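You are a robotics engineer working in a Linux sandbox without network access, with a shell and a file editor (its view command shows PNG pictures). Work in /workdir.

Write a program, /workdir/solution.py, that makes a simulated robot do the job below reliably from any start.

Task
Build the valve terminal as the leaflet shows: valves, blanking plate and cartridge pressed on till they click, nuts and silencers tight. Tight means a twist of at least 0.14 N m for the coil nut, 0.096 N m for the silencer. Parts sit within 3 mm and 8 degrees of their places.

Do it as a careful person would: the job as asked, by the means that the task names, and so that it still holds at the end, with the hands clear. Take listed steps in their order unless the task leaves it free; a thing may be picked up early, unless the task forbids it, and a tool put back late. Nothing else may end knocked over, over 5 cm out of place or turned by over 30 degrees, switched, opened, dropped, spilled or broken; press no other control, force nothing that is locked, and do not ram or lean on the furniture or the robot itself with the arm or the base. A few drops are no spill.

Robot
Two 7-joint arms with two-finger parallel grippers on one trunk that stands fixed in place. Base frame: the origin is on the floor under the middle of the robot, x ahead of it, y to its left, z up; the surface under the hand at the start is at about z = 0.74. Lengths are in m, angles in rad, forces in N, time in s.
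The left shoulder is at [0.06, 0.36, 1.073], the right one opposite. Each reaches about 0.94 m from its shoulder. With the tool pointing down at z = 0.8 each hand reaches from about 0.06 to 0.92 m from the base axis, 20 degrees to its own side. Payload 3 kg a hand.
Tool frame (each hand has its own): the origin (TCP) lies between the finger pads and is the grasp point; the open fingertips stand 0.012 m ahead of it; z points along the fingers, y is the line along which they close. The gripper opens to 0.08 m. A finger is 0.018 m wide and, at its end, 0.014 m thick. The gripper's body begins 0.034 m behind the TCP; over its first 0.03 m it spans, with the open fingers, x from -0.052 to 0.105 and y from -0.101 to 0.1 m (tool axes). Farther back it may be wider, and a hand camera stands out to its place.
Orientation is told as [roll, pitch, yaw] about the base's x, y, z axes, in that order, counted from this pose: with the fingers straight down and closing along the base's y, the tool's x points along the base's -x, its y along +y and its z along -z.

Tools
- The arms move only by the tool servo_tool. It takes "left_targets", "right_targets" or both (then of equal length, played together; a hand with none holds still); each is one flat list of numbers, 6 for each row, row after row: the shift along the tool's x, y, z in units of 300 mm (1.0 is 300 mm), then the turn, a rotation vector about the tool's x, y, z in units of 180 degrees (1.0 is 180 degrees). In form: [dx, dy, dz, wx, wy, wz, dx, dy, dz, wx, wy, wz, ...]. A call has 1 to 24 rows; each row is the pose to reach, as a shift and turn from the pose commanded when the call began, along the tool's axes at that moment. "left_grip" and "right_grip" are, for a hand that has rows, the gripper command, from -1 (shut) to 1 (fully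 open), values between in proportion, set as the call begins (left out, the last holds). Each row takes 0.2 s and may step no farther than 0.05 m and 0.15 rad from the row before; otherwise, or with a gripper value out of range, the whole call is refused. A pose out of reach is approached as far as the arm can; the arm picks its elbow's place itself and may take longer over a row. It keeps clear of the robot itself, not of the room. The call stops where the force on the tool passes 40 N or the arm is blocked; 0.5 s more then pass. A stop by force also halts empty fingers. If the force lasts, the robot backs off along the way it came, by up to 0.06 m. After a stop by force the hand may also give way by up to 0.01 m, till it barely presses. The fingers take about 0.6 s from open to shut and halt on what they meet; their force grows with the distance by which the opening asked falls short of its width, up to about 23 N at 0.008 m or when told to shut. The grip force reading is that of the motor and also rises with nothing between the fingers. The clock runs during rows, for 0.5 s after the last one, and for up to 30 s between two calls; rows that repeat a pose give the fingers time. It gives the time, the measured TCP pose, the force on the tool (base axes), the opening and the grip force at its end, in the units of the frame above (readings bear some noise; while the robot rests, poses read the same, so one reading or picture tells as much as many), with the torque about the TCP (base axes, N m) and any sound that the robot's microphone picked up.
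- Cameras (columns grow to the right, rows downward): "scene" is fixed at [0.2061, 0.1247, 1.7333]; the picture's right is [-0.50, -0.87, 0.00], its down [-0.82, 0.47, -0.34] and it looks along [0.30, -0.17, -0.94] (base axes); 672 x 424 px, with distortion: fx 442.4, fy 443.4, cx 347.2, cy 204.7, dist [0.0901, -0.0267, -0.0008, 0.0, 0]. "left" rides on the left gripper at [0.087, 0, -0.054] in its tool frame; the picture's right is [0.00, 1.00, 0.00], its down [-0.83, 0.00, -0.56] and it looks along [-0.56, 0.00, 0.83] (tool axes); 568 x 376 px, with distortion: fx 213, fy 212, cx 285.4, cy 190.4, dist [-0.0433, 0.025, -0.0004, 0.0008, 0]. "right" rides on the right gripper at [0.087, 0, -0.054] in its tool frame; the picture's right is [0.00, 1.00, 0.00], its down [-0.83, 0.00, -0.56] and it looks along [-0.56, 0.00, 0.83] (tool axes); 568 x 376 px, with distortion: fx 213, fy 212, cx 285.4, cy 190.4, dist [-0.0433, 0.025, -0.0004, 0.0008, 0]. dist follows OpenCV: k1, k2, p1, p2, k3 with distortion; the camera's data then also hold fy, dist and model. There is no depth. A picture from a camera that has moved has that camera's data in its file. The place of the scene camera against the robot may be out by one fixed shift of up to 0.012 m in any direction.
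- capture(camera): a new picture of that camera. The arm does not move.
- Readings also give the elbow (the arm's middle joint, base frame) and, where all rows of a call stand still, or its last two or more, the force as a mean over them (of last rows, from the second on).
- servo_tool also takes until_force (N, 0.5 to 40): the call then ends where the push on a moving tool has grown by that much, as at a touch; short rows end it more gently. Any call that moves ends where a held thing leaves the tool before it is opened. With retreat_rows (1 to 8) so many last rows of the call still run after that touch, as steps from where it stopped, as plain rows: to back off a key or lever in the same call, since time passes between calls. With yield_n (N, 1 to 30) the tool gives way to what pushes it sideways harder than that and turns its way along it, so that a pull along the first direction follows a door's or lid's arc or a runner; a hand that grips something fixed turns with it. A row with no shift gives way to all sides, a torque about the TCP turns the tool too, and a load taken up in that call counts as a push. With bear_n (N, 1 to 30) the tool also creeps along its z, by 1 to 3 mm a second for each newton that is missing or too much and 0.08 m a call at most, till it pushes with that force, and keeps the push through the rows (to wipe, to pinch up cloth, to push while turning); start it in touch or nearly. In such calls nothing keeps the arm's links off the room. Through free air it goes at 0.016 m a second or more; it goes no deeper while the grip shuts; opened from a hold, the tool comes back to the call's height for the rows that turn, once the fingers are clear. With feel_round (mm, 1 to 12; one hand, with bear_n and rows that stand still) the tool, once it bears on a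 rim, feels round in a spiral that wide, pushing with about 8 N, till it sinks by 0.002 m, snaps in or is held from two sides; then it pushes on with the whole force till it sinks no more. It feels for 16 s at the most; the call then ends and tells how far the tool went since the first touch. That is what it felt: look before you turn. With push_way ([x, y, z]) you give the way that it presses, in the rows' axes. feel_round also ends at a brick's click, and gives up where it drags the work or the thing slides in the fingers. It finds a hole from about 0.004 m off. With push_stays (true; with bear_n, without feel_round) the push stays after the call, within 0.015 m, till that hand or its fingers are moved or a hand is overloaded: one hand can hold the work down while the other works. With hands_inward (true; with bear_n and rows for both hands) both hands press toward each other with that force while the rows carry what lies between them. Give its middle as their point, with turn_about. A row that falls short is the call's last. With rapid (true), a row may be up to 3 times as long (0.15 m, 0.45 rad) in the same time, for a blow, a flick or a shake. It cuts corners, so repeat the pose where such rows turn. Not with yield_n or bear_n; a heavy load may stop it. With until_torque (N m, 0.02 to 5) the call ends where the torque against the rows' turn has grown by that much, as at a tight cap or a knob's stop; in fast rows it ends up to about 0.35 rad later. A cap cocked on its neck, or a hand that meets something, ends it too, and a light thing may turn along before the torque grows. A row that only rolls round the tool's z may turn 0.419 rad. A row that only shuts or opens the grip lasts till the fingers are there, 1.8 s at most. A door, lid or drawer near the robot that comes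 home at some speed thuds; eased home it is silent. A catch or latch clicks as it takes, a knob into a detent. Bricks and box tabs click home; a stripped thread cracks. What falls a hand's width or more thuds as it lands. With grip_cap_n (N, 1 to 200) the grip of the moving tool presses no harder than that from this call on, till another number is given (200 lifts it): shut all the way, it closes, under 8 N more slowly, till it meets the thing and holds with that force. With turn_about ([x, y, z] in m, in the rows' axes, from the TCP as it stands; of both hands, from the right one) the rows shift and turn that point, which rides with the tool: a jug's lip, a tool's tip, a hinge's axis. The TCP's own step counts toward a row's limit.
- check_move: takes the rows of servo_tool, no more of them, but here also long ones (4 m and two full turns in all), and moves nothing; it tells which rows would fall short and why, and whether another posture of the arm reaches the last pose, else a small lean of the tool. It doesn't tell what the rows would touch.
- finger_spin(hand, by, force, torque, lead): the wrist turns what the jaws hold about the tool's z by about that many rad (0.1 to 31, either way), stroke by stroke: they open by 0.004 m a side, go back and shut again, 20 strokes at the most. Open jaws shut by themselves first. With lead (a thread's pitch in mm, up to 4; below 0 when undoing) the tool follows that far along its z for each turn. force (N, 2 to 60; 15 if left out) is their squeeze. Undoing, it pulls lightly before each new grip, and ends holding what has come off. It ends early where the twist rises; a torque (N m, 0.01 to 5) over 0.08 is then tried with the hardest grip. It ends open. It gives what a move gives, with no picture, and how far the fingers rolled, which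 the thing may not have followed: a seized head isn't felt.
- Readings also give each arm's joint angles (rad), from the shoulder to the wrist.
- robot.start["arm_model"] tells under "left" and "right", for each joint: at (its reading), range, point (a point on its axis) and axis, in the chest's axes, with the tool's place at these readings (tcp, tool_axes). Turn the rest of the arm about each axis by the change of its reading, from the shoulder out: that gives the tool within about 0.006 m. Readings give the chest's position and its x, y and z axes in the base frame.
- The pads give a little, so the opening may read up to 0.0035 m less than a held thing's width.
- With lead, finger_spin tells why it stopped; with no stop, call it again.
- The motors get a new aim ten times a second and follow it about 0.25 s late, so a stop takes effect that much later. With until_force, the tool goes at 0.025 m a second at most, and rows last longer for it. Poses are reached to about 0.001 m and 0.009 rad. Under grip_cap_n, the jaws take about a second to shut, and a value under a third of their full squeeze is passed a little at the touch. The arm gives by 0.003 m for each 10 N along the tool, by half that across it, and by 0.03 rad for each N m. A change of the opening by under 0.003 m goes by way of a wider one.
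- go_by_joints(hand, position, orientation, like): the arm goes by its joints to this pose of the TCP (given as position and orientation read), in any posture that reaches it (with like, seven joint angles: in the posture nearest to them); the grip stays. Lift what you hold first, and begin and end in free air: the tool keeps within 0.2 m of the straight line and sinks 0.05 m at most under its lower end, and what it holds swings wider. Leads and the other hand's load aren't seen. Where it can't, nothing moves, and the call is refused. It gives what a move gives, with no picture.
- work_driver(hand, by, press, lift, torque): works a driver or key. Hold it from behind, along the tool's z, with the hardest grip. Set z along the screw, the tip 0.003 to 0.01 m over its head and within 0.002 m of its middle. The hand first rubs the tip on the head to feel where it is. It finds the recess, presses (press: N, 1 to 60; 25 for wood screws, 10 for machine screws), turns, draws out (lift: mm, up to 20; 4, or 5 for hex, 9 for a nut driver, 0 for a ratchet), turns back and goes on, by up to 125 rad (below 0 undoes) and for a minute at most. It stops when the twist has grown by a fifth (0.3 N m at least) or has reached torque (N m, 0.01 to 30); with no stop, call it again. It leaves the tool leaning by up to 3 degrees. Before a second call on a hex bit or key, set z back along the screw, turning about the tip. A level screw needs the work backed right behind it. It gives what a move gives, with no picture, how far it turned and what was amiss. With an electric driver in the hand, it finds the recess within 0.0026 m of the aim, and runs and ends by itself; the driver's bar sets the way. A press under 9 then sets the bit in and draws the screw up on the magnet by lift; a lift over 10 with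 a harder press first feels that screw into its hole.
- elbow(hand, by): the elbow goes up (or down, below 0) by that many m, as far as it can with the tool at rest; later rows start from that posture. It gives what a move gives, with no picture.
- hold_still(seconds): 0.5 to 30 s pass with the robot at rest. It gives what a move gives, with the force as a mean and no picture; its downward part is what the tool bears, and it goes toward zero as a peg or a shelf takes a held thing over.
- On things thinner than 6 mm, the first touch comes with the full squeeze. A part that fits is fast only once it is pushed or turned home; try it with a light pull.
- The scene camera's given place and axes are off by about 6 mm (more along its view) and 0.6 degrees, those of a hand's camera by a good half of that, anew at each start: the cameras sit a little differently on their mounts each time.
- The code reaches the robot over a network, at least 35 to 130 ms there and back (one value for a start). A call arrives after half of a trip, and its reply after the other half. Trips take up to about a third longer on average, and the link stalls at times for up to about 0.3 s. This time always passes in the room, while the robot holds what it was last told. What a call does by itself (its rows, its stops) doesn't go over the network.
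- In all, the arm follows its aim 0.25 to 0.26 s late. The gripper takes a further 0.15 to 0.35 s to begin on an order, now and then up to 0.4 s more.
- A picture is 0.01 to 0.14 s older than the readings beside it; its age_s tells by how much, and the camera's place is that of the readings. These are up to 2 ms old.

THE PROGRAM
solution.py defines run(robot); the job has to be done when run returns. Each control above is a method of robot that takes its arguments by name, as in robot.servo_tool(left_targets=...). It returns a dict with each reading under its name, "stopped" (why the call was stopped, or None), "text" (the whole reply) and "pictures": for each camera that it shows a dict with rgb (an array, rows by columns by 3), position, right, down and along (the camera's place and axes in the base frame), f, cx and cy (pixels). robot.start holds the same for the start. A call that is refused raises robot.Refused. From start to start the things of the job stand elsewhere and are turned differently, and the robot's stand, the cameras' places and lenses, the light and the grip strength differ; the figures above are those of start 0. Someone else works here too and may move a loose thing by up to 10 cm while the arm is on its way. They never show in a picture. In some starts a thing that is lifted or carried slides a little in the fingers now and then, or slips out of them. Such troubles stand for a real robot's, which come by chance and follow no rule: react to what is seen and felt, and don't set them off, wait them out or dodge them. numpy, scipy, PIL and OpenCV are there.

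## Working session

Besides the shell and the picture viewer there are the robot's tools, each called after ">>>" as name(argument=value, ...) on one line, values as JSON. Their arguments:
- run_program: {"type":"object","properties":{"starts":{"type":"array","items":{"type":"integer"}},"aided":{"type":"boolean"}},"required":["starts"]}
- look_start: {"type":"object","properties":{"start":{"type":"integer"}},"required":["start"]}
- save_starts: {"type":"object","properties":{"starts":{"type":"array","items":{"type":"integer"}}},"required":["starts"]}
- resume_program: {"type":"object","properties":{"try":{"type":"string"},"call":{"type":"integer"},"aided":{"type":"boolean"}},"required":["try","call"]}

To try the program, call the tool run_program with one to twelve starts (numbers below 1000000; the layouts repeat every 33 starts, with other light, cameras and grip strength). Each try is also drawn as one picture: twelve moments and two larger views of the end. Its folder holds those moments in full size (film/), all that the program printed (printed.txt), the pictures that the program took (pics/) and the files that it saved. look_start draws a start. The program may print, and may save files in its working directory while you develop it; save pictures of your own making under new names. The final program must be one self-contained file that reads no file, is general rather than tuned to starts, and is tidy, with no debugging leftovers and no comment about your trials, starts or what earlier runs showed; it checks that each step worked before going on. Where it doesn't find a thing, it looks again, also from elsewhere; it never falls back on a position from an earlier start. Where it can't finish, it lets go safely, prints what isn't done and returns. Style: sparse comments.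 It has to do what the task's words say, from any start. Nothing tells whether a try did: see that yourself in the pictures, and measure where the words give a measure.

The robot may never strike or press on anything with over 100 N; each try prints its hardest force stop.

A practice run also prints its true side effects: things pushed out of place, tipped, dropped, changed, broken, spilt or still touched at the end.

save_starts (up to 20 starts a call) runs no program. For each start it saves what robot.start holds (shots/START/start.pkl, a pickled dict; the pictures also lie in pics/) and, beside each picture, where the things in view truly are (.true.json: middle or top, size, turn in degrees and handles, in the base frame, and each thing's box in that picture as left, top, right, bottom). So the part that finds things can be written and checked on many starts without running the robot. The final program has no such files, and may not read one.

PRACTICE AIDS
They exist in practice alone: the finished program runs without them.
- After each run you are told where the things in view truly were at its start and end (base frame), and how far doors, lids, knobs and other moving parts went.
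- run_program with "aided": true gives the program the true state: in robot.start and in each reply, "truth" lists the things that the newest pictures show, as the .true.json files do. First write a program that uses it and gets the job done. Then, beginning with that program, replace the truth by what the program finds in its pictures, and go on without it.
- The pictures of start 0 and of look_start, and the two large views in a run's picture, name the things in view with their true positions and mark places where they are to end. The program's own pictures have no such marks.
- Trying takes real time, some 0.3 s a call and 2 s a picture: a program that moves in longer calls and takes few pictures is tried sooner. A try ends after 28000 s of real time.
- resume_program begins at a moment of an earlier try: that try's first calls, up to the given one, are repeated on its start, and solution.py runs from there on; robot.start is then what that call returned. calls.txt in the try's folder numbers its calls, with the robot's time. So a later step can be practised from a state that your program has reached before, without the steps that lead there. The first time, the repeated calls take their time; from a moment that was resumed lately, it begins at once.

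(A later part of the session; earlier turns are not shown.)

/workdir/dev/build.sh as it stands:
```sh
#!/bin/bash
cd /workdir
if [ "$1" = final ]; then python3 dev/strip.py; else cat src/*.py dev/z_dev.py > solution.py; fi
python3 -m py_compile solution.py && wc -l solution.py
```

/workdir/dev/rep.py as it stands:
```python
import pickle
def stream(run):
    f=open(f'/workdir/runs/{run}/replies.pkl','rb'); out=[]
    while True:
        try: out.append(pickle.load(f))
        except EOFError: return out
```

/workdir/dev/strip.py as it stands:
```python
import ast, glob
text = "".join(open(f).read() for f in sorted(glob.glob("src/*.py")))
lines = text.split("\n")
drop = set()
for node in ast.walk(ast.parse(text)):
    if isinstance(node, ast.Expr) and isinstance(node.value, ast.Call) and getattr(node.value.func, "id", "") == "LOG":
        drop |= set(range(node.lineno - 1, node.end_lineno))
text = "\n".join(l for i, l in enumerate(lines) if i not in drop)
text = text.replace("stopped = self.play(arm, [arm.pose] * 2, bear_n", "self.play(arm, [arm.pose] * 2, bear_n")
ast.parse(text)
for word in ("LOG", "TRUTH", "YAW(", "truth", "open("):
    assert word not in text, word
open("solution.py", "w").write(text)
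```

>>> run_program(starts=[2035,2036,2037,2038,2039,2040,2041,2042,2043,2044,2045])

```text
start 2035: the program ran to its end; ended at 1224 s after 780 calls; force stops 0; side effects: none; picture: runs/031_start2035/film.png
truly, at the start (base frame, m): solenoid coil middle [0.578, -0.307, 0.764], turned 174.0 degrees; solenoid coil middle [0.466, -0.307, 0.764], turned -90.0 degrees; solenoid coil middle [0.534, -0.112, 0.764], turned 131.0 degrees; red valve middle [0.467, 0.203, 0.778], turned -37.0 degrees; yellow valve middle [0.454, 0.094, 0.781], turned 35.0 degrees; green valve middle [0.651, 0.183, 0.781], turned -65.0 degrees; coil nut middle [0.421, 0.036, 0.746], turned 114.0 degrees; coil nut middle [0.418, -0.07, 0.746], turned -36.0 degrees; coil nut middle [0.713, 0.12, 0.754], turned 70.0 degrees; blanking plate middle [0.646, 0.118, 0.756], turned 108.0 degrees; silencer middle [0.556, 0.2, 0.759], turned -9.0 degrees; silencer middle [0.696, -0.302, 0.766], turned 79.0 degrees; supply cartridge middle [0.728, -0.201, 0.763], turned -150.0 degrees; lab shirt middle [0.557, 0.391, 0.79]; wash basket middle [0.671, 0.385, 0.77], turned 90.0 degrees; lab shirt middle [0.777, 0.391, 0.79]
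truly, at the end (base frame, m): solenoid coil middle [0.676, -0.015, 0.826], turned -93.0 degrees; solenoid coil middle [0.676, -0.065, 0.826], turned -91.0 degrees; solenoid coil middle [0.676, -0.115, 0.826], turned -93.0 degrees; red valve middle [0.663, -0.015, 0.819], turned -92.0 degrees; yellow valve middle [0.663, -0.065, 0.819], turned -92.0 degrees; green valve middle [0.663, -0.115, 0.819], turned -92.0 degrees; coil nut middle [0.669, -0.065, 0.848], turned -42.0 degrees; coil nut middle [0.669, -0.015, 0.848], turned 98.0 degrees; coil nut middle [0.669, -0.115, 0.848], turned 73.0 degrees; blanking plate middle [0.663, -0.165, 0.795], turned -90.0 degrees; silencer middle [0.608, -0.152, 0.798], turned -30.0 degrees; silencer middle [0.608, -0.028, 0.798], turned 106.0 degrees; supply cartridge middle [0.608, -0.09, 0.795], turned -148.0 degrees; lab shirt middle [0.557, 0.391, 0.79]; folded lab shirt middle [0.605, -0.544, 0.769], turned -89.0 degrees; lab shirt middle [0.777, 0.391, 0.79]
Mishap: the yellow valve slipped out of the fingers.
Mishap: something is in the way to the blanking plate.
Mishap: the coil nut slipped out of the fingers.
The valve terminal is built.

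start 2036: the program ran to its end; ended at 1214 s after 758 calls; force stops 0; side effects: none; picture: runs/031_start2036/film.png
truly, at the start (base frame, m): solenoid coil middle [0.424, 0.05, 0.759], turned 177.0 degrees; solenoid coil middle [0.707, -0.264, 0.764], turned -115.0 degrees; solenoid coil middle [0.451, -0.174, 0.764], turned -142.0 degrees; red valve middle [0.649, 0.161, 0.781], turned 134.0 degrees; yellow valve middle [0.496, 0.1, 0.781], turned 149.0 degrees; green valve middle [0.428, 0.131, 0.778], turned 74.0 degrees; coil nut middle [0.736, 0.206, 0.754], turned 124.0 degrees; coil nut middle [0.748, -0.019, 0.754], turned 99.0 degrees; coil nut middle [0.615, -0.247, 0.754], turned 42.0 degrees; blanking plate middle [0.753, -0.069, 0.756], turned -45.0 degrees; silencer middle [0.619, 0.221, 0.766], turned 75.0 degrees; silencer middle [0.444, -0.026, 0.766], turned 41.0 degrees; supply cartridge middle [0.447, -0.225, 0.763], turned 3.0 degrees; lab shirt middle [0.557, 0.441, 0.79]; valve manifold middle [0.641, -0.04, 0.77], turned -90.0 degrees; valve kit board middle [0.606, -0.04, 0.748], turned -90.0 degrees
truly, at the end (base frame, m): solenoid coil middle [0.676, -0.065, 0.826], turned -94.0 degrees; solenoid coil middle [0.676, -0.016, 0.826], turned -92.0 degrees; solenoid coil middle [0.676, 0.034, 0.826], turned -91.0 degrees; red valve middle [0.663, 0.035, 0.819], turned -92.0 degrees; yellow valve middle [0.663, -0.015, 0.819], turned -92.0 degrees; green valve middle [0.663, -0.065, 0.819], turned -92.0 degrees; coil nut middle [0.669, -0.065, 0.848], turned 129.0 degrees; coil nut middle [0.669, 0.035, 0.848], turned 129.0 degrees; coil nut middle [0.669, -0.015, 0.848], turned -37.0 degrees; blanking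 plate middle [0.663, -0.115, 0.795], turned -91.0 degrees; silencer middle [0.608, -0.102, 0.798], turned -15.0 degrees; silencer middle [0.608, 0.022, 0.798], turned -96.0 degrees; supply cartridge middle [0.608, -0.04, 0.795], turned 8.0 degrees; lab shirt middle [0.557, 0.441, 0.79]; folded lab shirt middle [0.605, -0.494, 0.769], turned -89.0 degrees; lab shirt middle [0.777, 0.441, 0.79]
The valve terminal is built.

start 2037: the program ran to its end; ended at 1298 s after 852 calls; force stops 0; side effects: none; picture: runs/031_start2037/film.png
truly, at the start (base frame, m): solenoid coil middle [0.802, -0.289, 0.764], turned -55.0 degrees; solenoid coil middle [0.571, -0.269, 0.764], turned 11.0 degrees; solenoid coil middle [0.591, -0.02, 0.764], turned 61.0 degrees; red valve middle [0.5, 0.049, 0.781], turned -98.0 degrees; yellow valve middle [0.499, -0.159, 0.781], turned -149.0 degrees; green valve middle [0.689, 0.116, 0.781], turned 77.0 degrees; coil nut middle [0.779, -0.163, 0.754], turned -151.0 degrees; coil nut middle [0.734, -0.303, 0.754], turned -45.0 degrees; coil nut middle [0.486, 0.168, 0.751], turned 90.0 degrees; blanking plate middle [0.476, -0.038, 0.754], turned -53.0 degrees; silencer middle [0.468, -0.109, 0.759], turned -12.0 degrees; silencer middle [0.666, -0.279, 0.766], turned 130.0 degrees; supply cartridge middle [0.504, -0.265, 0.763], turned 149.0 degrees; folded lab shirt middle [0.655, -0.544, 0.769], turned -89.0 degrees; folded lab shirt middle [0.672, -0.539, 0.749], turned -91.0 degrees; lab shirt middle [0.607, 0.391, 0.79]
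truly, at the end (base frame, m): solenoid coil middle [0.726, -0.115, 0.826], turned -92.0 degrees; solenoid coil middle [0.726, -0.015, 0.826], turned -91.0 degrees; solenoid coil middle [0.726, -0.065, 0.826], turned -92.0 degrees; red valve middle [0.713, -0.015, 0.819], turned -92.0 degrees; yellow valve middle [0.713, -0.065, 0.819], turned -92.0 degrees; green valve middle [0.713, -0.115, 0.819], turned -91.0 degrees; coil nut middle [0.719, -0.065, 0.848], turned 46.0 degrees; coil nut middle [0.719, -0.015, 0.848], turned -142.0 degrees; coil nut middle [0.719, -0.115, 0.848], turned 141.0 degrees; blanking plate middle [0.713, -0.165, 0.795], turned -90.0 degrees; silencer middle [0.658, -0.028, 0.798], turned 163.0 degrees; silencer middle [0.658, -0.152, 0.798], turned 13.0 degrees; supply cartridge middle [0.658, -0.09, 0.795], turned 161.0 degrees; lab shirt middle [0.607, 0.391, 0.79]; folded lab shirt middle [0.655, -0.544, 0.769], turned -89.0 degrees; wash basket middle [0.721, 0.385, 0.77], turned 90.0 degrees
Mishap: the coil slipped out of the fingers.
Mishap: the coil nut slipped out of the fingers.
Mishap: a call was refused (row 1 steps farther than a row can; nothing moved).
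The valve terminal is built.

start 2038: the program ran to its end; ended at 1059 s after 640 calls; force stops 0; side effects: none; picture: runs/031_start2038/film.png
truly, at the start (base frame, m): solenoid coil middle [0.601, -0.169, 0.764], turned -123.0 degrees; solenoid coil middle [0.552, -0.225, 0.764], turned -82.0 degrees; solenoid coil middle [0.57, -0.101, 0.764], turned -57.0 degrees; red valve middle [0.623, 0.167, 0.781], turned -178.0 degrees; yellow valve middle [0.5, 0.212, 0.781], turned 47.0 degrees; green valve middle [0.563, 0.036, 0.781], turned 0.0 degrees; coil nut middle [0.774, 0.246, 0.754], turned 21.0 degrees; coil nut middle [0.613, -0.223, 0.754], turned 24.0 degrees; coil nut middle [0.699, 0.268, 0.754], turned 138.0 degrees; blanking plate middle [0.568, 0.183, 0.756], turned -83.0 degrees; silencer middle [0.783, 0.114, 0.766], turned -95.0 degrees; silencer middle [0.6, -0.029, 0.766], turned 53.0 degrees; supply cartridge middle [0.52, -0.155, 0.763], turned 115.0 degrees; valve manifold middle [0.691, 0.01, 0.77], turned -90.0 degrees; lab shirt middle [0.607, 0.491, 0.79]; valve kit board middle [0.656, 0.01, 0.748], turned -90.0 degrees
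truly, at the end (base frame, m): solenoid coil middle [0.726, 0.085, 0.826], turned -93.0 degrees; solenoid coil middle [0.725, -0.015, 0.826], turned -92.0 degrees; solenoid coil middle [0.725, 0.035, 0.826], turned -93.0 degrees; red valve middle [0.713, 0.085, 0.819], turned -92.0 degrees; yellow valve middle [0.713, 0.035, 0.819], turned -92.0 degrees; green valve middle [0.713, -0.015, 0.819], turned -92.0 degrees; coil nut middle [0.719, -0.015, 0.848], turned -140.0 degrees; coil nut middle [0.719, 0.035, 0.848], turned -54.0 degrees; coil nut middle [0.719, 0.085, 0.848], turned 113.0 degrees; blanking plate middle [0.713, -0.065, 0.795], turned -90.0 degrees; silencer middle [0.658, -0.052, 0.798], turned 59.0 degrees; silencer middle [0.658, 0.072, 0.798], turned 60.0 degrees; supply cartridge middle [0.658, 0.01, 0.795], turned 161.0 degrees; lab shirt middle [0.607, 0.491, 0.79]; folded lab shirt middle [0.655, -0.444, 0.769], turned -89.0 degrees; folded lab shirt middle [0.672, -0.439, 0.749], turned -91.0 degrees
The valve terminal is built.

start 2039: the program ran to its end; ended at 1165 s after 724 calls; force stops 0; side effects: none; picture: runs/031_start2039/film.png
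truly, at the start (base frame, m): solenoid coil middle [0.725, -0.252, 0.764], turned 172.0 degrees; solenoid coil middle [0.564, -0.136, 0.764], turned -85.0 degrees; solenoid coil middle [0.52, -0.006, 0.764], turned 164.0 degrees; red valve middle [0.527, 0.253, 0.778], turned 141.0 degrees; yellow valve middle [0.505, 0.127, 0.781], turned -164.0 degrees; green valve middle [0.657, 0.263, 0.775], turned 101.0 degrees; coil nut middle [0.574, 0.071, 0.754], turned -73.0 degrees; coil nut middle [0.492, -0.219, 0.754], turned 97.0 degrees; coil nut middle [0.467, 0.23, 0.746], turned 116.0 degrees; blanking plate middle [0.767, 0.19, 0.756], turned 107.0 degrees; silencer middle [0.79, 0.099, 0.766], turned -10.0 degrees; silencer middle [0.598, -0.273, 0.766], turned 170.0 degrees; supply cartridge middle [0.638, 0.107, 0.763], turned 4.0 degrees; valve manifold middle [0.691, -0.04, 0.77], turned -90.0 degrees; valve kit board middle [0.656, -0.04, 0.748], turned -90.0 degrees; folded lab shirt middle [0.655, -0.494, 0.769], turned -89.0 degrees
truly, at the end (base frame, m): solenoid coil middle [0.725, -0.065, 0.826], turned -92.0 degrees; solenoid coil middle [0.726, 0.034, 0.826], turned -92.0 degrees; solenoid coil middle [0.726, -0.016, 0.826], turned -92.0 degrees; red valve middle [0.713, 0.035, 0.819], turned -92.0 degrees; yellow valve middle [0.713, -0.015, 0.819], turned -92.0 degrees; green valve middle [0.713, -0.065, 0.819], turned -92.0 degrees; coil nut middle [0.719, -0.015, 0.848], turned 53.0 degrees; coil nut middle [0.719, 0.035, 0.848], turned -93.0 degrees; coil nut middle [0.719, -0.065, 0.848], turned -57.0 degrees; blanking plate middle [0.713, -0.115, 0.795], turned -90.0 degrees; silencer middle [0.658, -0.102, 0.798], turned -12.0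 degrees; silencer middle [0.658, 0.022, 0.798], turned -128.0 degrees; supply cartridge middle [0.658, -0.04, 0.795], turned -11.0 degrees; lab shirt middle [0.607, 0.441, 0.789]; folded lab shirt middle [0.655, -0.494, 0.769], turned -89.0 degrees; folded lab shirt middle [0.672, -0.489, 0.749], turned -91.0 degrees
The valve terminal is built.

start 2040: the program ran to its end; ended at 1021 s after 640 calls; force stops 0; side effects: none; picture: runs/031_start2040/film.png
truly, at the start (base frame, m): solenoid coil middle [0.438, -0.203, 0.764], turned 83.0 degrees; solenoid coil middle [0.564, -0.326, 0.764], turned -112.0 degrees; solenoid coil middle [0.659, -0.307, 0.764], turned 69.0 degrees; red valve middle [0.37, 0.007, 0.773], turned -166.0 degrees; yellow valve middle [0.483, -0.006, 0.781], turned -4.0 degrees; green valve middle [0.438, 0.18, 0.781], turned -137.0 degrees; coil nut middle [0.492, -0.088, 0.754], turned -128.0 degrees; coil nut middle [0.37, 0.126, 0.746], turned 144.0 degrees; coil nut middle [0.413, -0.254, 0.754], turned 31.0 degrees; blanking plate middle [0.413, 0.072, 0.756], turned -111.0 degrees; silencer middle [0.562, 0.135, 0.766], turned 74.0 degrees; silencer middle [0.496, -0.167, 0.766], turned -47.0 degrees; supply cartridge middle [0.393, -0.136, 0.763], turned -45.0 degrees; valve manifold middle [0.591, -0.09, 0.77], turned -90.0 degrees; valve kit board middle [0.556, -0.09, 0.748], turned -90.0 degrees; valve kit leaflet middle [0.851, -0.028, 0.873], turned -95.0 degrees
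truly, at the end (base frame, m): solenoid coil middle [0.626, -0.015, 0.826], turned -92.0 degrees; solenoid coil middle [0.626, -0.066, 0.826], turned -91.0 degrees; solenoid coil middle [0.626, -0.116, 0.826], turned -94.0 degrees; red valve middle [0.613, -0.015, 0.819], turned -92.0 degrees; yellow valve middle [0.613, -0.065, 0.819], turned -92.0 degrees; green valve middle [0.613, -0.115, 0.819], turned -91.0 degrees; coil nut middle [0.619, -0.065, 0.848], turned 103.0 degrees; coil nut middle [0.619, -0.115, 0.848], turned -16.0 degrees; coil nut middle [0.619, -0.015, 0.848], turned -110.0 degrees; blanking plate middle [0.613, -0.165, 0.795], turned -90.0 degrees; silencer middle [0.558, -0.152, 0.798], turned 25.0 degrees; silencer middle [0.558, -0.028, 0.798], turned -123.0 degrees; supply cartridge middle [0.558, -0.09, 0.795], turned -59.0 degrees; lab shirt middle [0.727, 0.391, 0.79]; lab shirt middle [0.507, 0.391, 0.79]; folded lab shirt middle [0.555, -0.544, 0.769], turned -89.0 degrees
The valve terminal is built.

start 2041: the program ran to its end; ended at 1182 s after 693 calls; force stops 2, the hardest at 40 N; side effects: none; picture: runs/031_start2041/film.png
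truly, at the start (base frame, m): solenoid coil middle [0.534, -0.179, 0.764], turned 86.0 degrees; solenoid coil middle [0.523, -0.108, 0.764], turned 146.0 degrees; solenoid coil middle [0.487, 0.027, 0.764], turned -10.0 degrees; red valve middle [0.545, 0.263, 0.781], turned -178.0 degrees; yellow valve middle [0.414, 0.056, 0.775], turned 14.0 degrees; green valve middle [0.424, 0.115, 0.777], turned 74.0 degrees; coil nut middle [0.537, -0.025, 0.754], turned -168.0 degrees; coil nut middle [0.412, 0.183, 0.746], turned -56.0 degrees; coil nut middle [0.413, -0.064, 0.746], turned -13.0 degrees; blanking plate middle [0.706, 0.256, 0.756], turned -74.0 degrees; silencer middle [0.621, 0.186, 0.766], turned -128.0 degrees; silencer middle [0.419, -0.144, 0.759], turned 90.0 degrees; supply cartridge middle [0.741, -0.007, 0.763], turned 18.0 degrees; lab shirt middle [0.557, 0.491, 0.79]; wash basket middle [0.671, 0.485, 0.77], turned 90.0 degrees; valve manifold middle [0.641, 0.01, 0.77], turned -90.0 degrees
truly, at the end (base frame, m): solenoid coil middle [0.676, -0.015, 0.826], turned -94.0 degrees; solenoid coil middle [0.676, 0.085, 0.826], turned -92.0 degrees; solenoid coil middle [0.675, 0.035, 0.826], turned -91.0 degrees; red valve middle [0.663, 0.085, 0.819], turned -92.0 degrees; yellow valve middle [0.663, 0.035, 0.819], turned -91.0 degrees; green valve middle [0.662, -0.015, 0.819], turned -92.0 degrees; coil nut middle [0.669, 0.035, 0.848], turned -4.0 degrees; coil nut middle [0.668, -0.015, 0.848], turned -45.0 degrees; coil nut middle [0.669, 0.085, 0.848], turned 2.0 degrees; blanking plate middle [0.662, -0.065, 0.795], turned -90.0 degrees; silencer middle [0.607, -0.052, 0.798], turned -40.0 degrees; silencer middle [0.608, 0.072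, 0.798], turned 39.0 degrees; supply cartridge middle [0.608, 0.01, 0.795], turned -145.0 degrees; lab shirt middle [0.557, 0.491, 0.79]; folded lab shirt middle [0.605, -0.444, 0.769], turned -89.0 degrees; lab shirt middle [0.777, 0.492, 0.79]
Mishap: the right hand did not get through.
The valve terminal is built.

start 2042: the program ran to its end; ended at 1161 s after 705 calls; force stops 0; side effects: none; picture: runs/031_start2042/film.png
truly, at the start (base frame, m): solenoid coil middle [0.497, 0.139, 0.764], turned 102.0 degrees; solenoid coil middle [0.408, -0.272, 0.764], turned -130.0 degrees; solenoid coil middle [0.631, -0.248, 0.764], turned -52.0 degrees; red valve middle [0.642, 0.198, 0.781], turned -90.0 degrees; yellow valve middle [0.408, 0.182, 0.781], turned -27.0 degrees; green valve middle [0.705, 0.204, 0.781], turned 160.0 degrees; coil nut middle [0.365, -0.194, 0.746], turned -29.0 degrees; coil nut middle [0.505, 0.057, 0.754], turned -115.0 degrees; coil nut middle [0.406, -0.058, 0.754], turned 140.0 degrees; blanking plate middle [0.453, 0.248, 0.755], turned -10.0 degrees; silencer middle [0.364, -0.013, 0.759], turned -178.0 degrees; silencer middle [0.705, 0.076, 0.766], turned 5.0 degrees; supply cartridge middle [0.696, -0.08, 0.763], turned -116.0 degrees; lab shirt middle [0.507, 0.441, 0.79]; wash basket middle [0.621, 0.435, 0.77], turned 90.0 degrees; lab shirt middle [0.727, 0.442, 0.79]
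truly, at the end (base frame, m): solenoid coil middle [0.626, -0.066, 0.826], turned -90.0 degrees; solenoid coil middle [0.626, 0.034, 0.826], turned -92.0 degrees; solenoid coil middle [0.626, -0.015, 0.826], turned -94.0 degrees; red valve middle [0.613, 0.035, 0.819], turned -92.0 degrees; yellow valve middle [0.613, -0.015, 0.819], turned -92.0 degrees; green valve middle [0.613, -0.065, 0.819], turned -92.0 degrees; coil nut middle [0.619, -0.015, 0.848], turned -5.0 degrees; coil nut middle [0.619, -0.065, 0.848], turned 84.0 degrees; coil nut middle [0.619, 0.035, 0.848], turned -155.0 degrees; blanking plate middle [0.613, -0.115, 0.795], turned -91.0 degrees; silencer middle [0.558, 0.022, 0.798], turned 55.0 degrees; silencer middle [0.558, -0.102, 0.798], turned 13.0 degrees; supply cartridge middle [0.558, -0.04, 0.795], turned -110.0 degrees; lab shirt middle [0.727, 0.442, 0.79]; lab shirt middle [0.507, 0.441, 0.79]; folded lab shirt middle [0.555, -0.494, 0.769], turned -89.0 degrees
Mishap: the green valve slipped out of the fingers.
Mishap: the blanking plate slipped out of the fingers.
The valve terminal is built.

start 2043: the program ran to its end; ended at 1347 s after 816 calls; force stops 0; side effects: none; picture: runs/031_start2043/film.png
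truly, at the start (base frame, m): solenoid coil middle [0.843, -0.112, 0.764], turned -139.0 degrees; solenoid coil middle [0.685, -0.175, 0.764], turned -99.0 degrees; solenoid coil middle [0.749, -0.214, 0.764], turned -5.0 degrees; red valve middle [0.493, 0.031, 0.753], turned 9.0 degrees; yellow valve middle [0.764, 0.27, 0.781], turned 39.0 degrees; green valve middle [0.848, 0.259, 0.781], turned 76.0 degrees; coil nut middle [0.689, 0.278, 0.754], turned -22.0 degrees; coil nut middle [0.845, 0.209, 0.754], turned 161.0 degrees; coil nut middle [0.704, 0.162, 0.754], turned -91.0 degrees; blanking plate middle [0.607, 0.123, 0.756], turned 102.0 degrees; silencer middle [0.524, 0.285, 0.759], turned 140.0 degrees; silencer middle [0.634, -0.078, 0.766], turned -125.0 degrees; supply cartridge middle [0.813, -0.19, 0.763], turned -136.0 degrees; folded lab shirt middle [0.705, -0.444, 0.769], turned -89.0 degrees; folded lab shirt middle [0.722, -0.439, 0.749], turned -91.0 degrees; valve kit board middle [0.706, 0.01, 0.748], turned -90.0 degrees
truly, at the end (base frame, m): solenoid coil middle [0.776, 0.084, 0.826], turned -92.0 degrees; solenoid coil middle [0.776, 0.035, 0.826], turned -92.0 degrees; solenoid coil middle [0.776, -0.015, 0.826], turned -92.0 degrees; red valve middle [0.763, 0.085, 0.819], turned -92.0 degrees; yellow valve middle [0.763, 0.035, 0.819], turned -92.0 degrees; green valve middle [0.763, -0.015, 0.819], turned -92.0 degrees; coil nut middle [0.769, 0.035, 0.848], turned -45.0 degrees; coil nut middle [0.769, -0.015, 0.848], turned -152.0 degrees; coil nut middle [0.769, 0.085, 0.848], turned -118.0 degrees; blanking plate middle [0.763, -0.065, 0.795], turned -90.0 degrees; silencer middle [0.708, 0.072, 0.798], turned 111.0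 degrees; silencer middle [0.708, -0.052, 0.798], turned 177.0 degrees; supply cartridge middle [0.708, 0.01, 0.795], turned -113.0 degrees; lab shirt middle [0.657, 0.491, 0.79]; folded lab shirt middle [0.705, -0.444, 0.769], turned -89.0 degrees; folded lab shirt middle [0.722, -0.439, 0.749], turned -91.0 degrees
The valve terminal is built.

start 2044: the program ran to its end; ended at 1095 s after 668 calls; force stops 0; side effects: none; picture: runs/031_start2044/film.png
truly, at the start (base frame, m): solenoid coil middle [0.635, -0.159, 0.764], turned -166.0 degrees; solenoid coil middle [0.476, -0.065, 0.76], turned 126.0 degrees; solenoid coil middle [0.496, -0.211, 0.764], turned -129.0 degrees; red valve middle [0.591, -0.034, 0.781], turned 101.0 degrees; yellow valve middle [0.495, -0.002, 0.781], turned -52.0 degrees; green valve middle [0.795, 0.117, 0.781], turned -65.0 degrees; coil nut middle [0.667, 0.228, 0.754], turned 55.0 degrees; coil nut middle [0.566, 0.221, 0.754], turned -142.0 degrees; coil nut middle [0.733, -0.207, 0.754], turned 168.0 degrees; blanking plate middle [0.505, 0.222, 0.756], turned 23.0 degrees; silencer middle [0.8, -0.047, 0.766], turned -54.0 degrees; silencer middle [0.795, 0.181, 0.766], turned -113.0 degrees; supply cartridge middle [0.548, -0.116, 0.763], turned -47.0 degrees; lab shirt middle [0.607, 0.491, 0.79]; wash basket middle [0.721, 0.485, 0.77], turned 90.0 degrees; lab shirt middle [0.827, 0.491, 0.79]
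truly, at the end (base frame, m): solenoid coil middle [0.726, 0.035, 0.826], turned -94.0 degrees; solenoid coil middle [0.726, -0.015, 0.826], turned -90.0 degrees; solenoid coil middle [0.726, 0.085, 0.826], turned -92.0 degrees; red valve middle [0.713, 0.085, 0.819], turned -92.0 degrees; yellow valve middle [0.713, 0.035, 0.819], turned -92.0 degrees; green valve middle [0.713, -0.015, 0.819], turned -91.0 degrees; coil nut middle [0.719, -0.015, 0.848], turned 55.0 degrees; coil nut middle [0.719, 0.035, 0.848], turned -26.0 degrees; coil nut middle [0.719, 0.085, 0.848], turned -124.0 degrees; blanking plate middle [0.713, -0.065, 0.795], turned -90.0 degrees; silencer middle [0.658, 0.072, 0.798], turned 7.0 degrees; silencer middle [0.658, -0.052, 0.798], turned -138.0 degrees; supply cartridge middle [0.658, 0.01, 0.795], turned -9.0 degrees; lab shirt middle [0.607, 0.491, 0.79]; folded lab shirt middle [0.655, -0.444, 0.769], turned -89.0 degrees; folded lab shirt middle [0.672, -0.439, 0.749], turned -91.0 degrees
The valve terminal is built.

start 2045: the program ran to its end; ended at 1334 s after 835 calls; force stops 0; side effects: none; picture: runs/031_start2045/film.png
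truly, at the start (base frame, m): solenoid coil middle [0.707, -0.156, 0.764], turned 80.0 degrees; solenoid coil middle [0.384, -0.327, 0.763], turned -33.0 degrees; solenoid coil middle [0.383, -0.11, 0.762], turned -116.0 degrees; red valve middle [0.409, -0.053, 0.781], turned 1.0 degrees; yellow valve middle [0.568, 0.102, 0.781], turned -28.0 degrees; green valve middle [0.425, 0.154, 0.778], turned -8.0 degrees; coil nut middle [0.671, 0.121, 0.754], turned 125.0 degrees; coil nut middle [0.366, -0.253, 0.746], turned -109.0 degrees; coil nut middle [0.684, -0.11, 0.754], turned 53.0 degrees; blanking plate middle [0.704, -0.215, 0.756], turned 166.0 degrees; silencer middle [0.504, -0.097, 0.766], turned -152.0 degrees; silencer middle [0.699, -0.366, 0.766], turned -132.0 degrees; supply cartridge middle [0.464, -0.239, 0.763], turned 87.0 degrees; folded lab shirt middle [0.555, -0.594, 0.769], turned -89.0 degrees; folded lab shirt middle [0.572, -0.589, 0.749], turned -91.0 degrees; lab shirt middle [0.507, 0.341, 0.79]
truly, at the end (base frame, m): solenoid coil middle [0.626, -0.165, 0.826], turned -94.0 degrees; solenoid coil middle [0.626, -0.116, 0.826], turned -94.0 degrees; solenoid coil middle [0.626, -0.066, 0.826], turned -92.0 degrees; red valve middle [0.613, -0.065, 0.819], turned -92.0 degrees; yellow valve middle [0.613, -0.115, 0.819], turned -92.0 degrees; green valve middle [0.613, -0.165, 0.819], turned -92.0 degrees; coil nut middle [0.619, -0.165, 0.848], turned -95.0 degrees; coil nut middle [0.619, -0.115, 0.848], turned 86.0 degrees; coil nut middle [0.619, -0.065, 0.848], turned -73.0 degrees; blanking plate middle [0.613, -0.215, 0.795], turned -90.0 degrees; silencer middle [0.558, -0.078, 0.798], turned -144.0 degrees; silencer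 middle [0.558, -0.202, 0.798], turned -97.0 degrees; supply cartridge middle [0.558, -0.14, 0.795], turned 96.0 degrees; lab shirt middle [0.727, 0.342, 0.79]; lab shirt middle [0.507, 0.341, 0.79]; folded lab shirt middle [0.555, -0.594, 0.769], turned -89.0 degrees
Mishap: the coil slipped out of the fingers.
Mishap: the yellow valve slipped out of the fingers.
Mishap: the coil slipped out of the fingers.
The valve terminal is built.
```

```bash
cd /workdir; grep -v -E "servo_tool$|capture$" runs/031_start2041/calls.txt | head; grep -v -E "servo_tool$|capture$" runs/031_start2037/calls.txt | head; dev/build.sh
```

```text
13 19.9 s go_by_joints
1929 solution.py
```

>>> run_program(starts=[2037,2041,2035], aided=true)

```text
start 2037: the program ran to its end; ended at 1179 s after 787 calls; force stops 0; side effects: none; picture: runs/032_start2037/film.png
truly, at the start (base frame, m): solenoid coil middle [0.802, -0.289, 0.764], turned -55.0 degrees; solenoid coil middle [0.571, -0.269, 0.764], turned 11.0 degrees; solenoid coil middle [0.591, -0.02, 0.764], turned 61.0 degrees; red valve middle [0.5, 0.049, 0.781], turned -98.0 degrees; yellow valve middle [0.499, -0.159, 0.781], turned -149.0 degrees; green valve middle [0.689, 0.116, 0.781], turned 77.0 degrees; coil nut middle [0.779, -0.163, 0.754], turned -151.0 degrees; coil nut middle [0.734, -0.303, 0.754], turned -45.0 degrees; coil nut middle [0.486, 0.168, 0.751], turned 90.0 degrees; blanking plate middle [0.476, -0.038, 0.754], turned -53.0 degrees; silencer middle [0.468, -0.109, 0.759], turned -12.0 degrees; silencer middle [0.666, -0.279, 0.766], turned 130.0 degrees; supply cartridge middle [0.504, -0.265, 0.763], turned 149.0 degrees; folded lab shirt middle [0.655, -0.544, 0.769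], turned -89.0 degrees; folded lab shirt middle [0.672, -0.539, 0.749], turned -91.0 degrees; lab shirt middle [0.607, 0.391, 0.79]
truly, at the end (base frame, m): solenoid coil middle [0.726, -0.116, 0.826], turned -93.0 degrees; solenoid coil middle [0.726, -0.015, 0.826], turned -92.0 degrees; solenoid coil middle [0.726, -0.065, 0.826], turned -92.0 degrees; red valve middle [0.713, -0.015, 0.819], turned -92.0 degrees; yellow valve middle [0.713, -0.065, 0.819], turned -92.0 degrees; green valve middle [0.713, -0.115, 0.819], turned -92.0 degrees; coil nut middle [0.719, -0.065, 0.848], turned 40.0 degrees; coil nut middle [0.719, -0.015, 0.848], turned -151.0 degrees; coil nut middle [0.719, -0.115, 0.848], turned 135.0 degrees; blanking plate middle [0.713, -0.165, 0.795], turned -91.0 degrees; silencer middle [0.658, -0.028, 0.798], turned -12.0 degrees; silencer middle [0.658, -0.152, 0.798], turned 70.0 degrees; supply cartridge middle [0.658, -0.09, 0.795], turned 163.0 degrees; lab shirt middle [0.607, 0.391, 0.79]; folded lab shirt middle [0.655, -0.544, 0.769], turned -89.0 degrees; wash basket middle [0.721, 0.385, 0.77], turned 90.0 degrees
The valve terminal is built.
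sim 1179 s, cpu 35 s, 787 calls

start 2041: the program ran to its end; ended at 1229 s after 712 calls; force stops 0; side effects: none; picture: runs/032_start2041/film.png
truly, at the start (base frame, m): solenoid coil middle [0.534, -0.179, 0.764], turned 86.0 degrees; solenoid coil middle [0.523, -0.108, 0.764], turned 146.0 degrees; solenoid coil middle [0.487, 0.027, 0.764], turned -10.0 degrees; red valve middle [0.545, 0.263, 0.781], turned -178.0 degrees; yellow valve middle [0.414, 0.056, 0.775], turned 14.0 degrees; green valve middle [0.424, 0.115, 0.777], turned 74.0 degrees; coil nut middle [0.537, -0.025, 0.754], turned -168.0 degrees; coil nut middle [0.412, 0.183, 0.746], turned -56.0 degrees; coil nut middle [0.413, -0.064, 0.746], turned -13.0 degrees; blanking plate middle [0.706, 0.256, 0.756], turned -74.0 degrees; silencer middle [0.621, 0.186, 0.766], turned -128.0 degrees; silencer middle [0.419, -0.144, 0.759], turned 90.0 degrees; supply cartridge middle [0.741, -0.007, 0.763], turned 18.0 degrees; lab shirt middle [0.557, 0.491, 0.79]; wash basket middle [0.671, 0.485, 0.77], turned 90.0 degrees; valve manifold middle [0.641, 0.01, 0.77], turned -90.0 degrees
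truly, at the end (base frame, m): solenoid coil middle [0.676, -0.015, 0.826], turned -92.0 degrees; solenoid coil middle [0.676, 0.085, 0.826], turned -92.0 degrees; solenoid coil middle [0.676, 0.034, 0.826], turned -93.0 degrees; red valve middle [0.663, 0.085, 0.819], turned -92.0 degrees; yellow valve middle [0.663, 0.035, 0.819], turned -92.0 degrees; green valve middle [0.663, -0.015, 0.819], turned -92.0 degrees; coil nut middle [0.669, 0.035, 0.848], turned -5.0 degrees; coil nut middle [0.669, -0.015, 0.848], turned -47.0 degrees; coil nut middle [0.669, 0.085, 0.848], turned -2.0 degrees; blanking plate middle [0.663, -0.065, 0.795], turned -90.0 degrees; silencer middle [0.608, -0.052, 0.798], turned -88.0 degrees; silencer middle [0.608, 0.072, 0.798], turned -161.0 degrees; supply cartridge middle [0.608, 0.01, 0.795], turned 117.0 degrees; lab shirt middle [0.557, 0.491, 0.79]; folded lab shirt middle [0.605, -0.444, 0.769], turned -89.0 degrees; lab shirt middle [0.777, 0.492, 0.79]
The valve terminal is built.
sim 1229 s, cpu 57 s, 712 calls

start 2035: the program ran to its end; ended at 923 s after 572 calls; force stops 0; side effects: none; picture: runs/032_start2035/film.png
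truly, at the start (base frame, m): solenoid coil middle [0.578, -0.307, 0.764], turned 174.0 degrees; solenoid coil middle [0.466, -0.307, 0.764], turned -90.0 degrees; solenoid coil middle [0.534, -0.112, 0.764], turned 131.0 degrees; red valve middle [0.467, 0.203, 0.778], turned -37.0 degrees; yellow valve middle [0.454, 0.094, 0.781], turned 35.0 degrees; green valve middle [0.651, 0.183, 0.781], turned -65.0 degrees; coil nut middle [0.421, 0.036, 0.746], turned 114.0 degrees; coil nut middle [0.418, -0.07, 0.746], turned -36.0 degrees; coil nut middle [0.713, 0.12, 0.754], turned 70.0 degrees; blanking plate middle [0.646, 0.118, 0.756], turned 108.0 degrees; silencer middle [0.556, 0.2, 0.759], turned -9.0 degrees; silencer middle [0.696, -0.302, 0.766], turned 79.0 degrees; supply cartridge middle [0.728, -0.201, 0.763], turned -150.0 degrees; lab shirt middle [0.557, 0.391, 0.79]; wash basket middle [0.671, 0.385, 0.77], turned 90.0 degrees; lab shirt middle [0.777, 0.391, 0.79]
truly, at the end (base frame, m): solenoid coil middle [0.676, -0.015, 0.826], turned -94.0 degrees; solenoid coil middle [0.676, -0.066, 0.826], turned -93.0 degrees; solenoid coil middle [0.676, -0.115, 0.826], turned -93.0 degrees; red valve middle [0.663, -0.015, 0.819], turned -92.0 degrees; yellow valve middle [0.663, -0.065, 0.819], turned -92.0 degrees; green valve middle [0.663, -0.115, 0.819], turned -92.0 degrees; coil nut middle [0.669, -0.065, 0.848], turned -29.0 degrees; coil nut middle [0.669, -0.015, 0.848], turned -14.0 degrees; coil nut middle [0.669, -0.115, 0.848], turned -114.0 degrees; blanking plate middle [0.663, -0.165, 0.795], turned -90.0 degrees; silencer middle [0.556, 0.2, 0.759], turned -9.0 degrees; silencer middle [0.696, -0.302, 0.766], turned 79.0 degrees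; supply cartridge middle [0.751, -0.112, 0.756], turned 166.0 degrees; lab shirt middle [0.557, 0.391, 0.79]; folded lab shirt middle [0.605, -0.544, 0.769], turned -89.0 degrees; lab shirt middle [0.777, 0.391, 0.79]
Mishap: found no cartridge that the fingers can get at.
Mishap: found no cartridge that the fingers can get at.
Mishap: found no cartridge that the fingers can get at.
Mishap: found no cartridge that the fingers can get at.
Mishap: found no cartridge that the fingers can get at.
Mishap: found no cartridge that the fingers can get at.
Mishap: found no cartridge that the fingers can get at.
Not done: cartridge, silencer, silencer.
sim 923 s, cpu 52 s, 572 calls
```

View /workdir/runs/031_start2041/film.png

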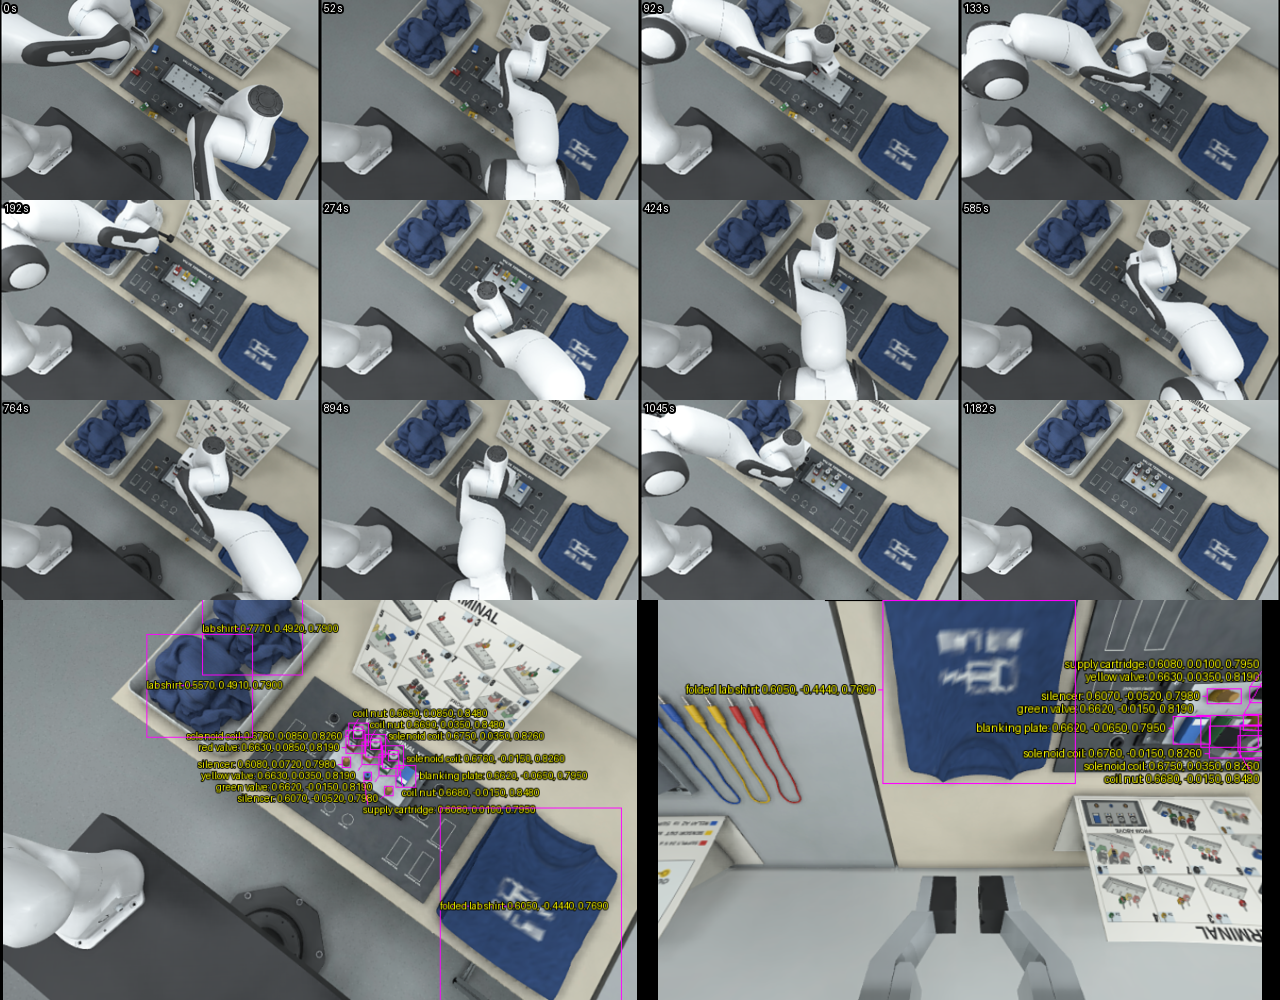

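```bash
cd /workdir && cp tmp/final_v2.py solution.py && ls runs | tail -8 && ls runs/032_start2035 | head -20 && wc -l src/*.py && cat tmp/tr2.py
```

```text
031_start2041
031_start2042
031_start2043
031_start2044
031_start2045
032_start2035
032_start2037
032_start2041
calls.txt
film
film.png
log.txt
pics
printed.txt
replies.pkl
solution.py
  168 src/a_geom.py
  173 src/b_kit.py
  179 src/c_arm.py
  114 src/d_camera.py
   84 src/e_board.py
  190 src/f_find.py
  248 src/g_plan.py
  202 src/h_bench.py
  288 src/i_skills.py
  211 src/j_job.py
 1857 total
import sys, numpy as np
np.set_printoptions(precision=3, suppress=True, linewidth=220)
exec(open('dev/rep.py').read())
S=stream(sys.argv[1]); a,b=int(sys.argv[2]),int(sys.argv[3]); last=None
for n in range(a,b):
    name,k,r=S[n]
    if isinstance(r,str): continue
    h='left' if 'left_targets' in k or k.get('hand')=='left' or k.get('camera')=='left' else 'right'
    t=[(t['centre'],t['tilt']) for t in r.get('truth') or [] if t['name']==sys.argv[4]]
    print(n,name[:5],h[0],r.get(h+'_position'),r.get(h+'_orientation'),r.get(h+'_width'),t if t!=last else '', (r['stopped'] or '')[:60]); last=t
```

```bash
cd /workdir && cat runs/032_start2035/printed.txt | head -60; wc runs/032_start2035/log.txt
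```

```text
Mishap: found no cartridge that the fingers can get at.
Mishap: found no cartridge that the fingers can get at.
Mishap: found no cartridge that the fingers can get at.
Mishap: found no cartridge that the fingers can get at.
Mishap: found no cartridge that the fingers can get at.
Mishap: found no cartridge that the fingers can get at.
Mishap: found no cartridge that the fingers can get at.
Not done: cartridge, silencer, silencer.
sim 923 s, cpu 52 s, 572 calls
  249  3638 19038 runs/032_start2035/log.txt
```

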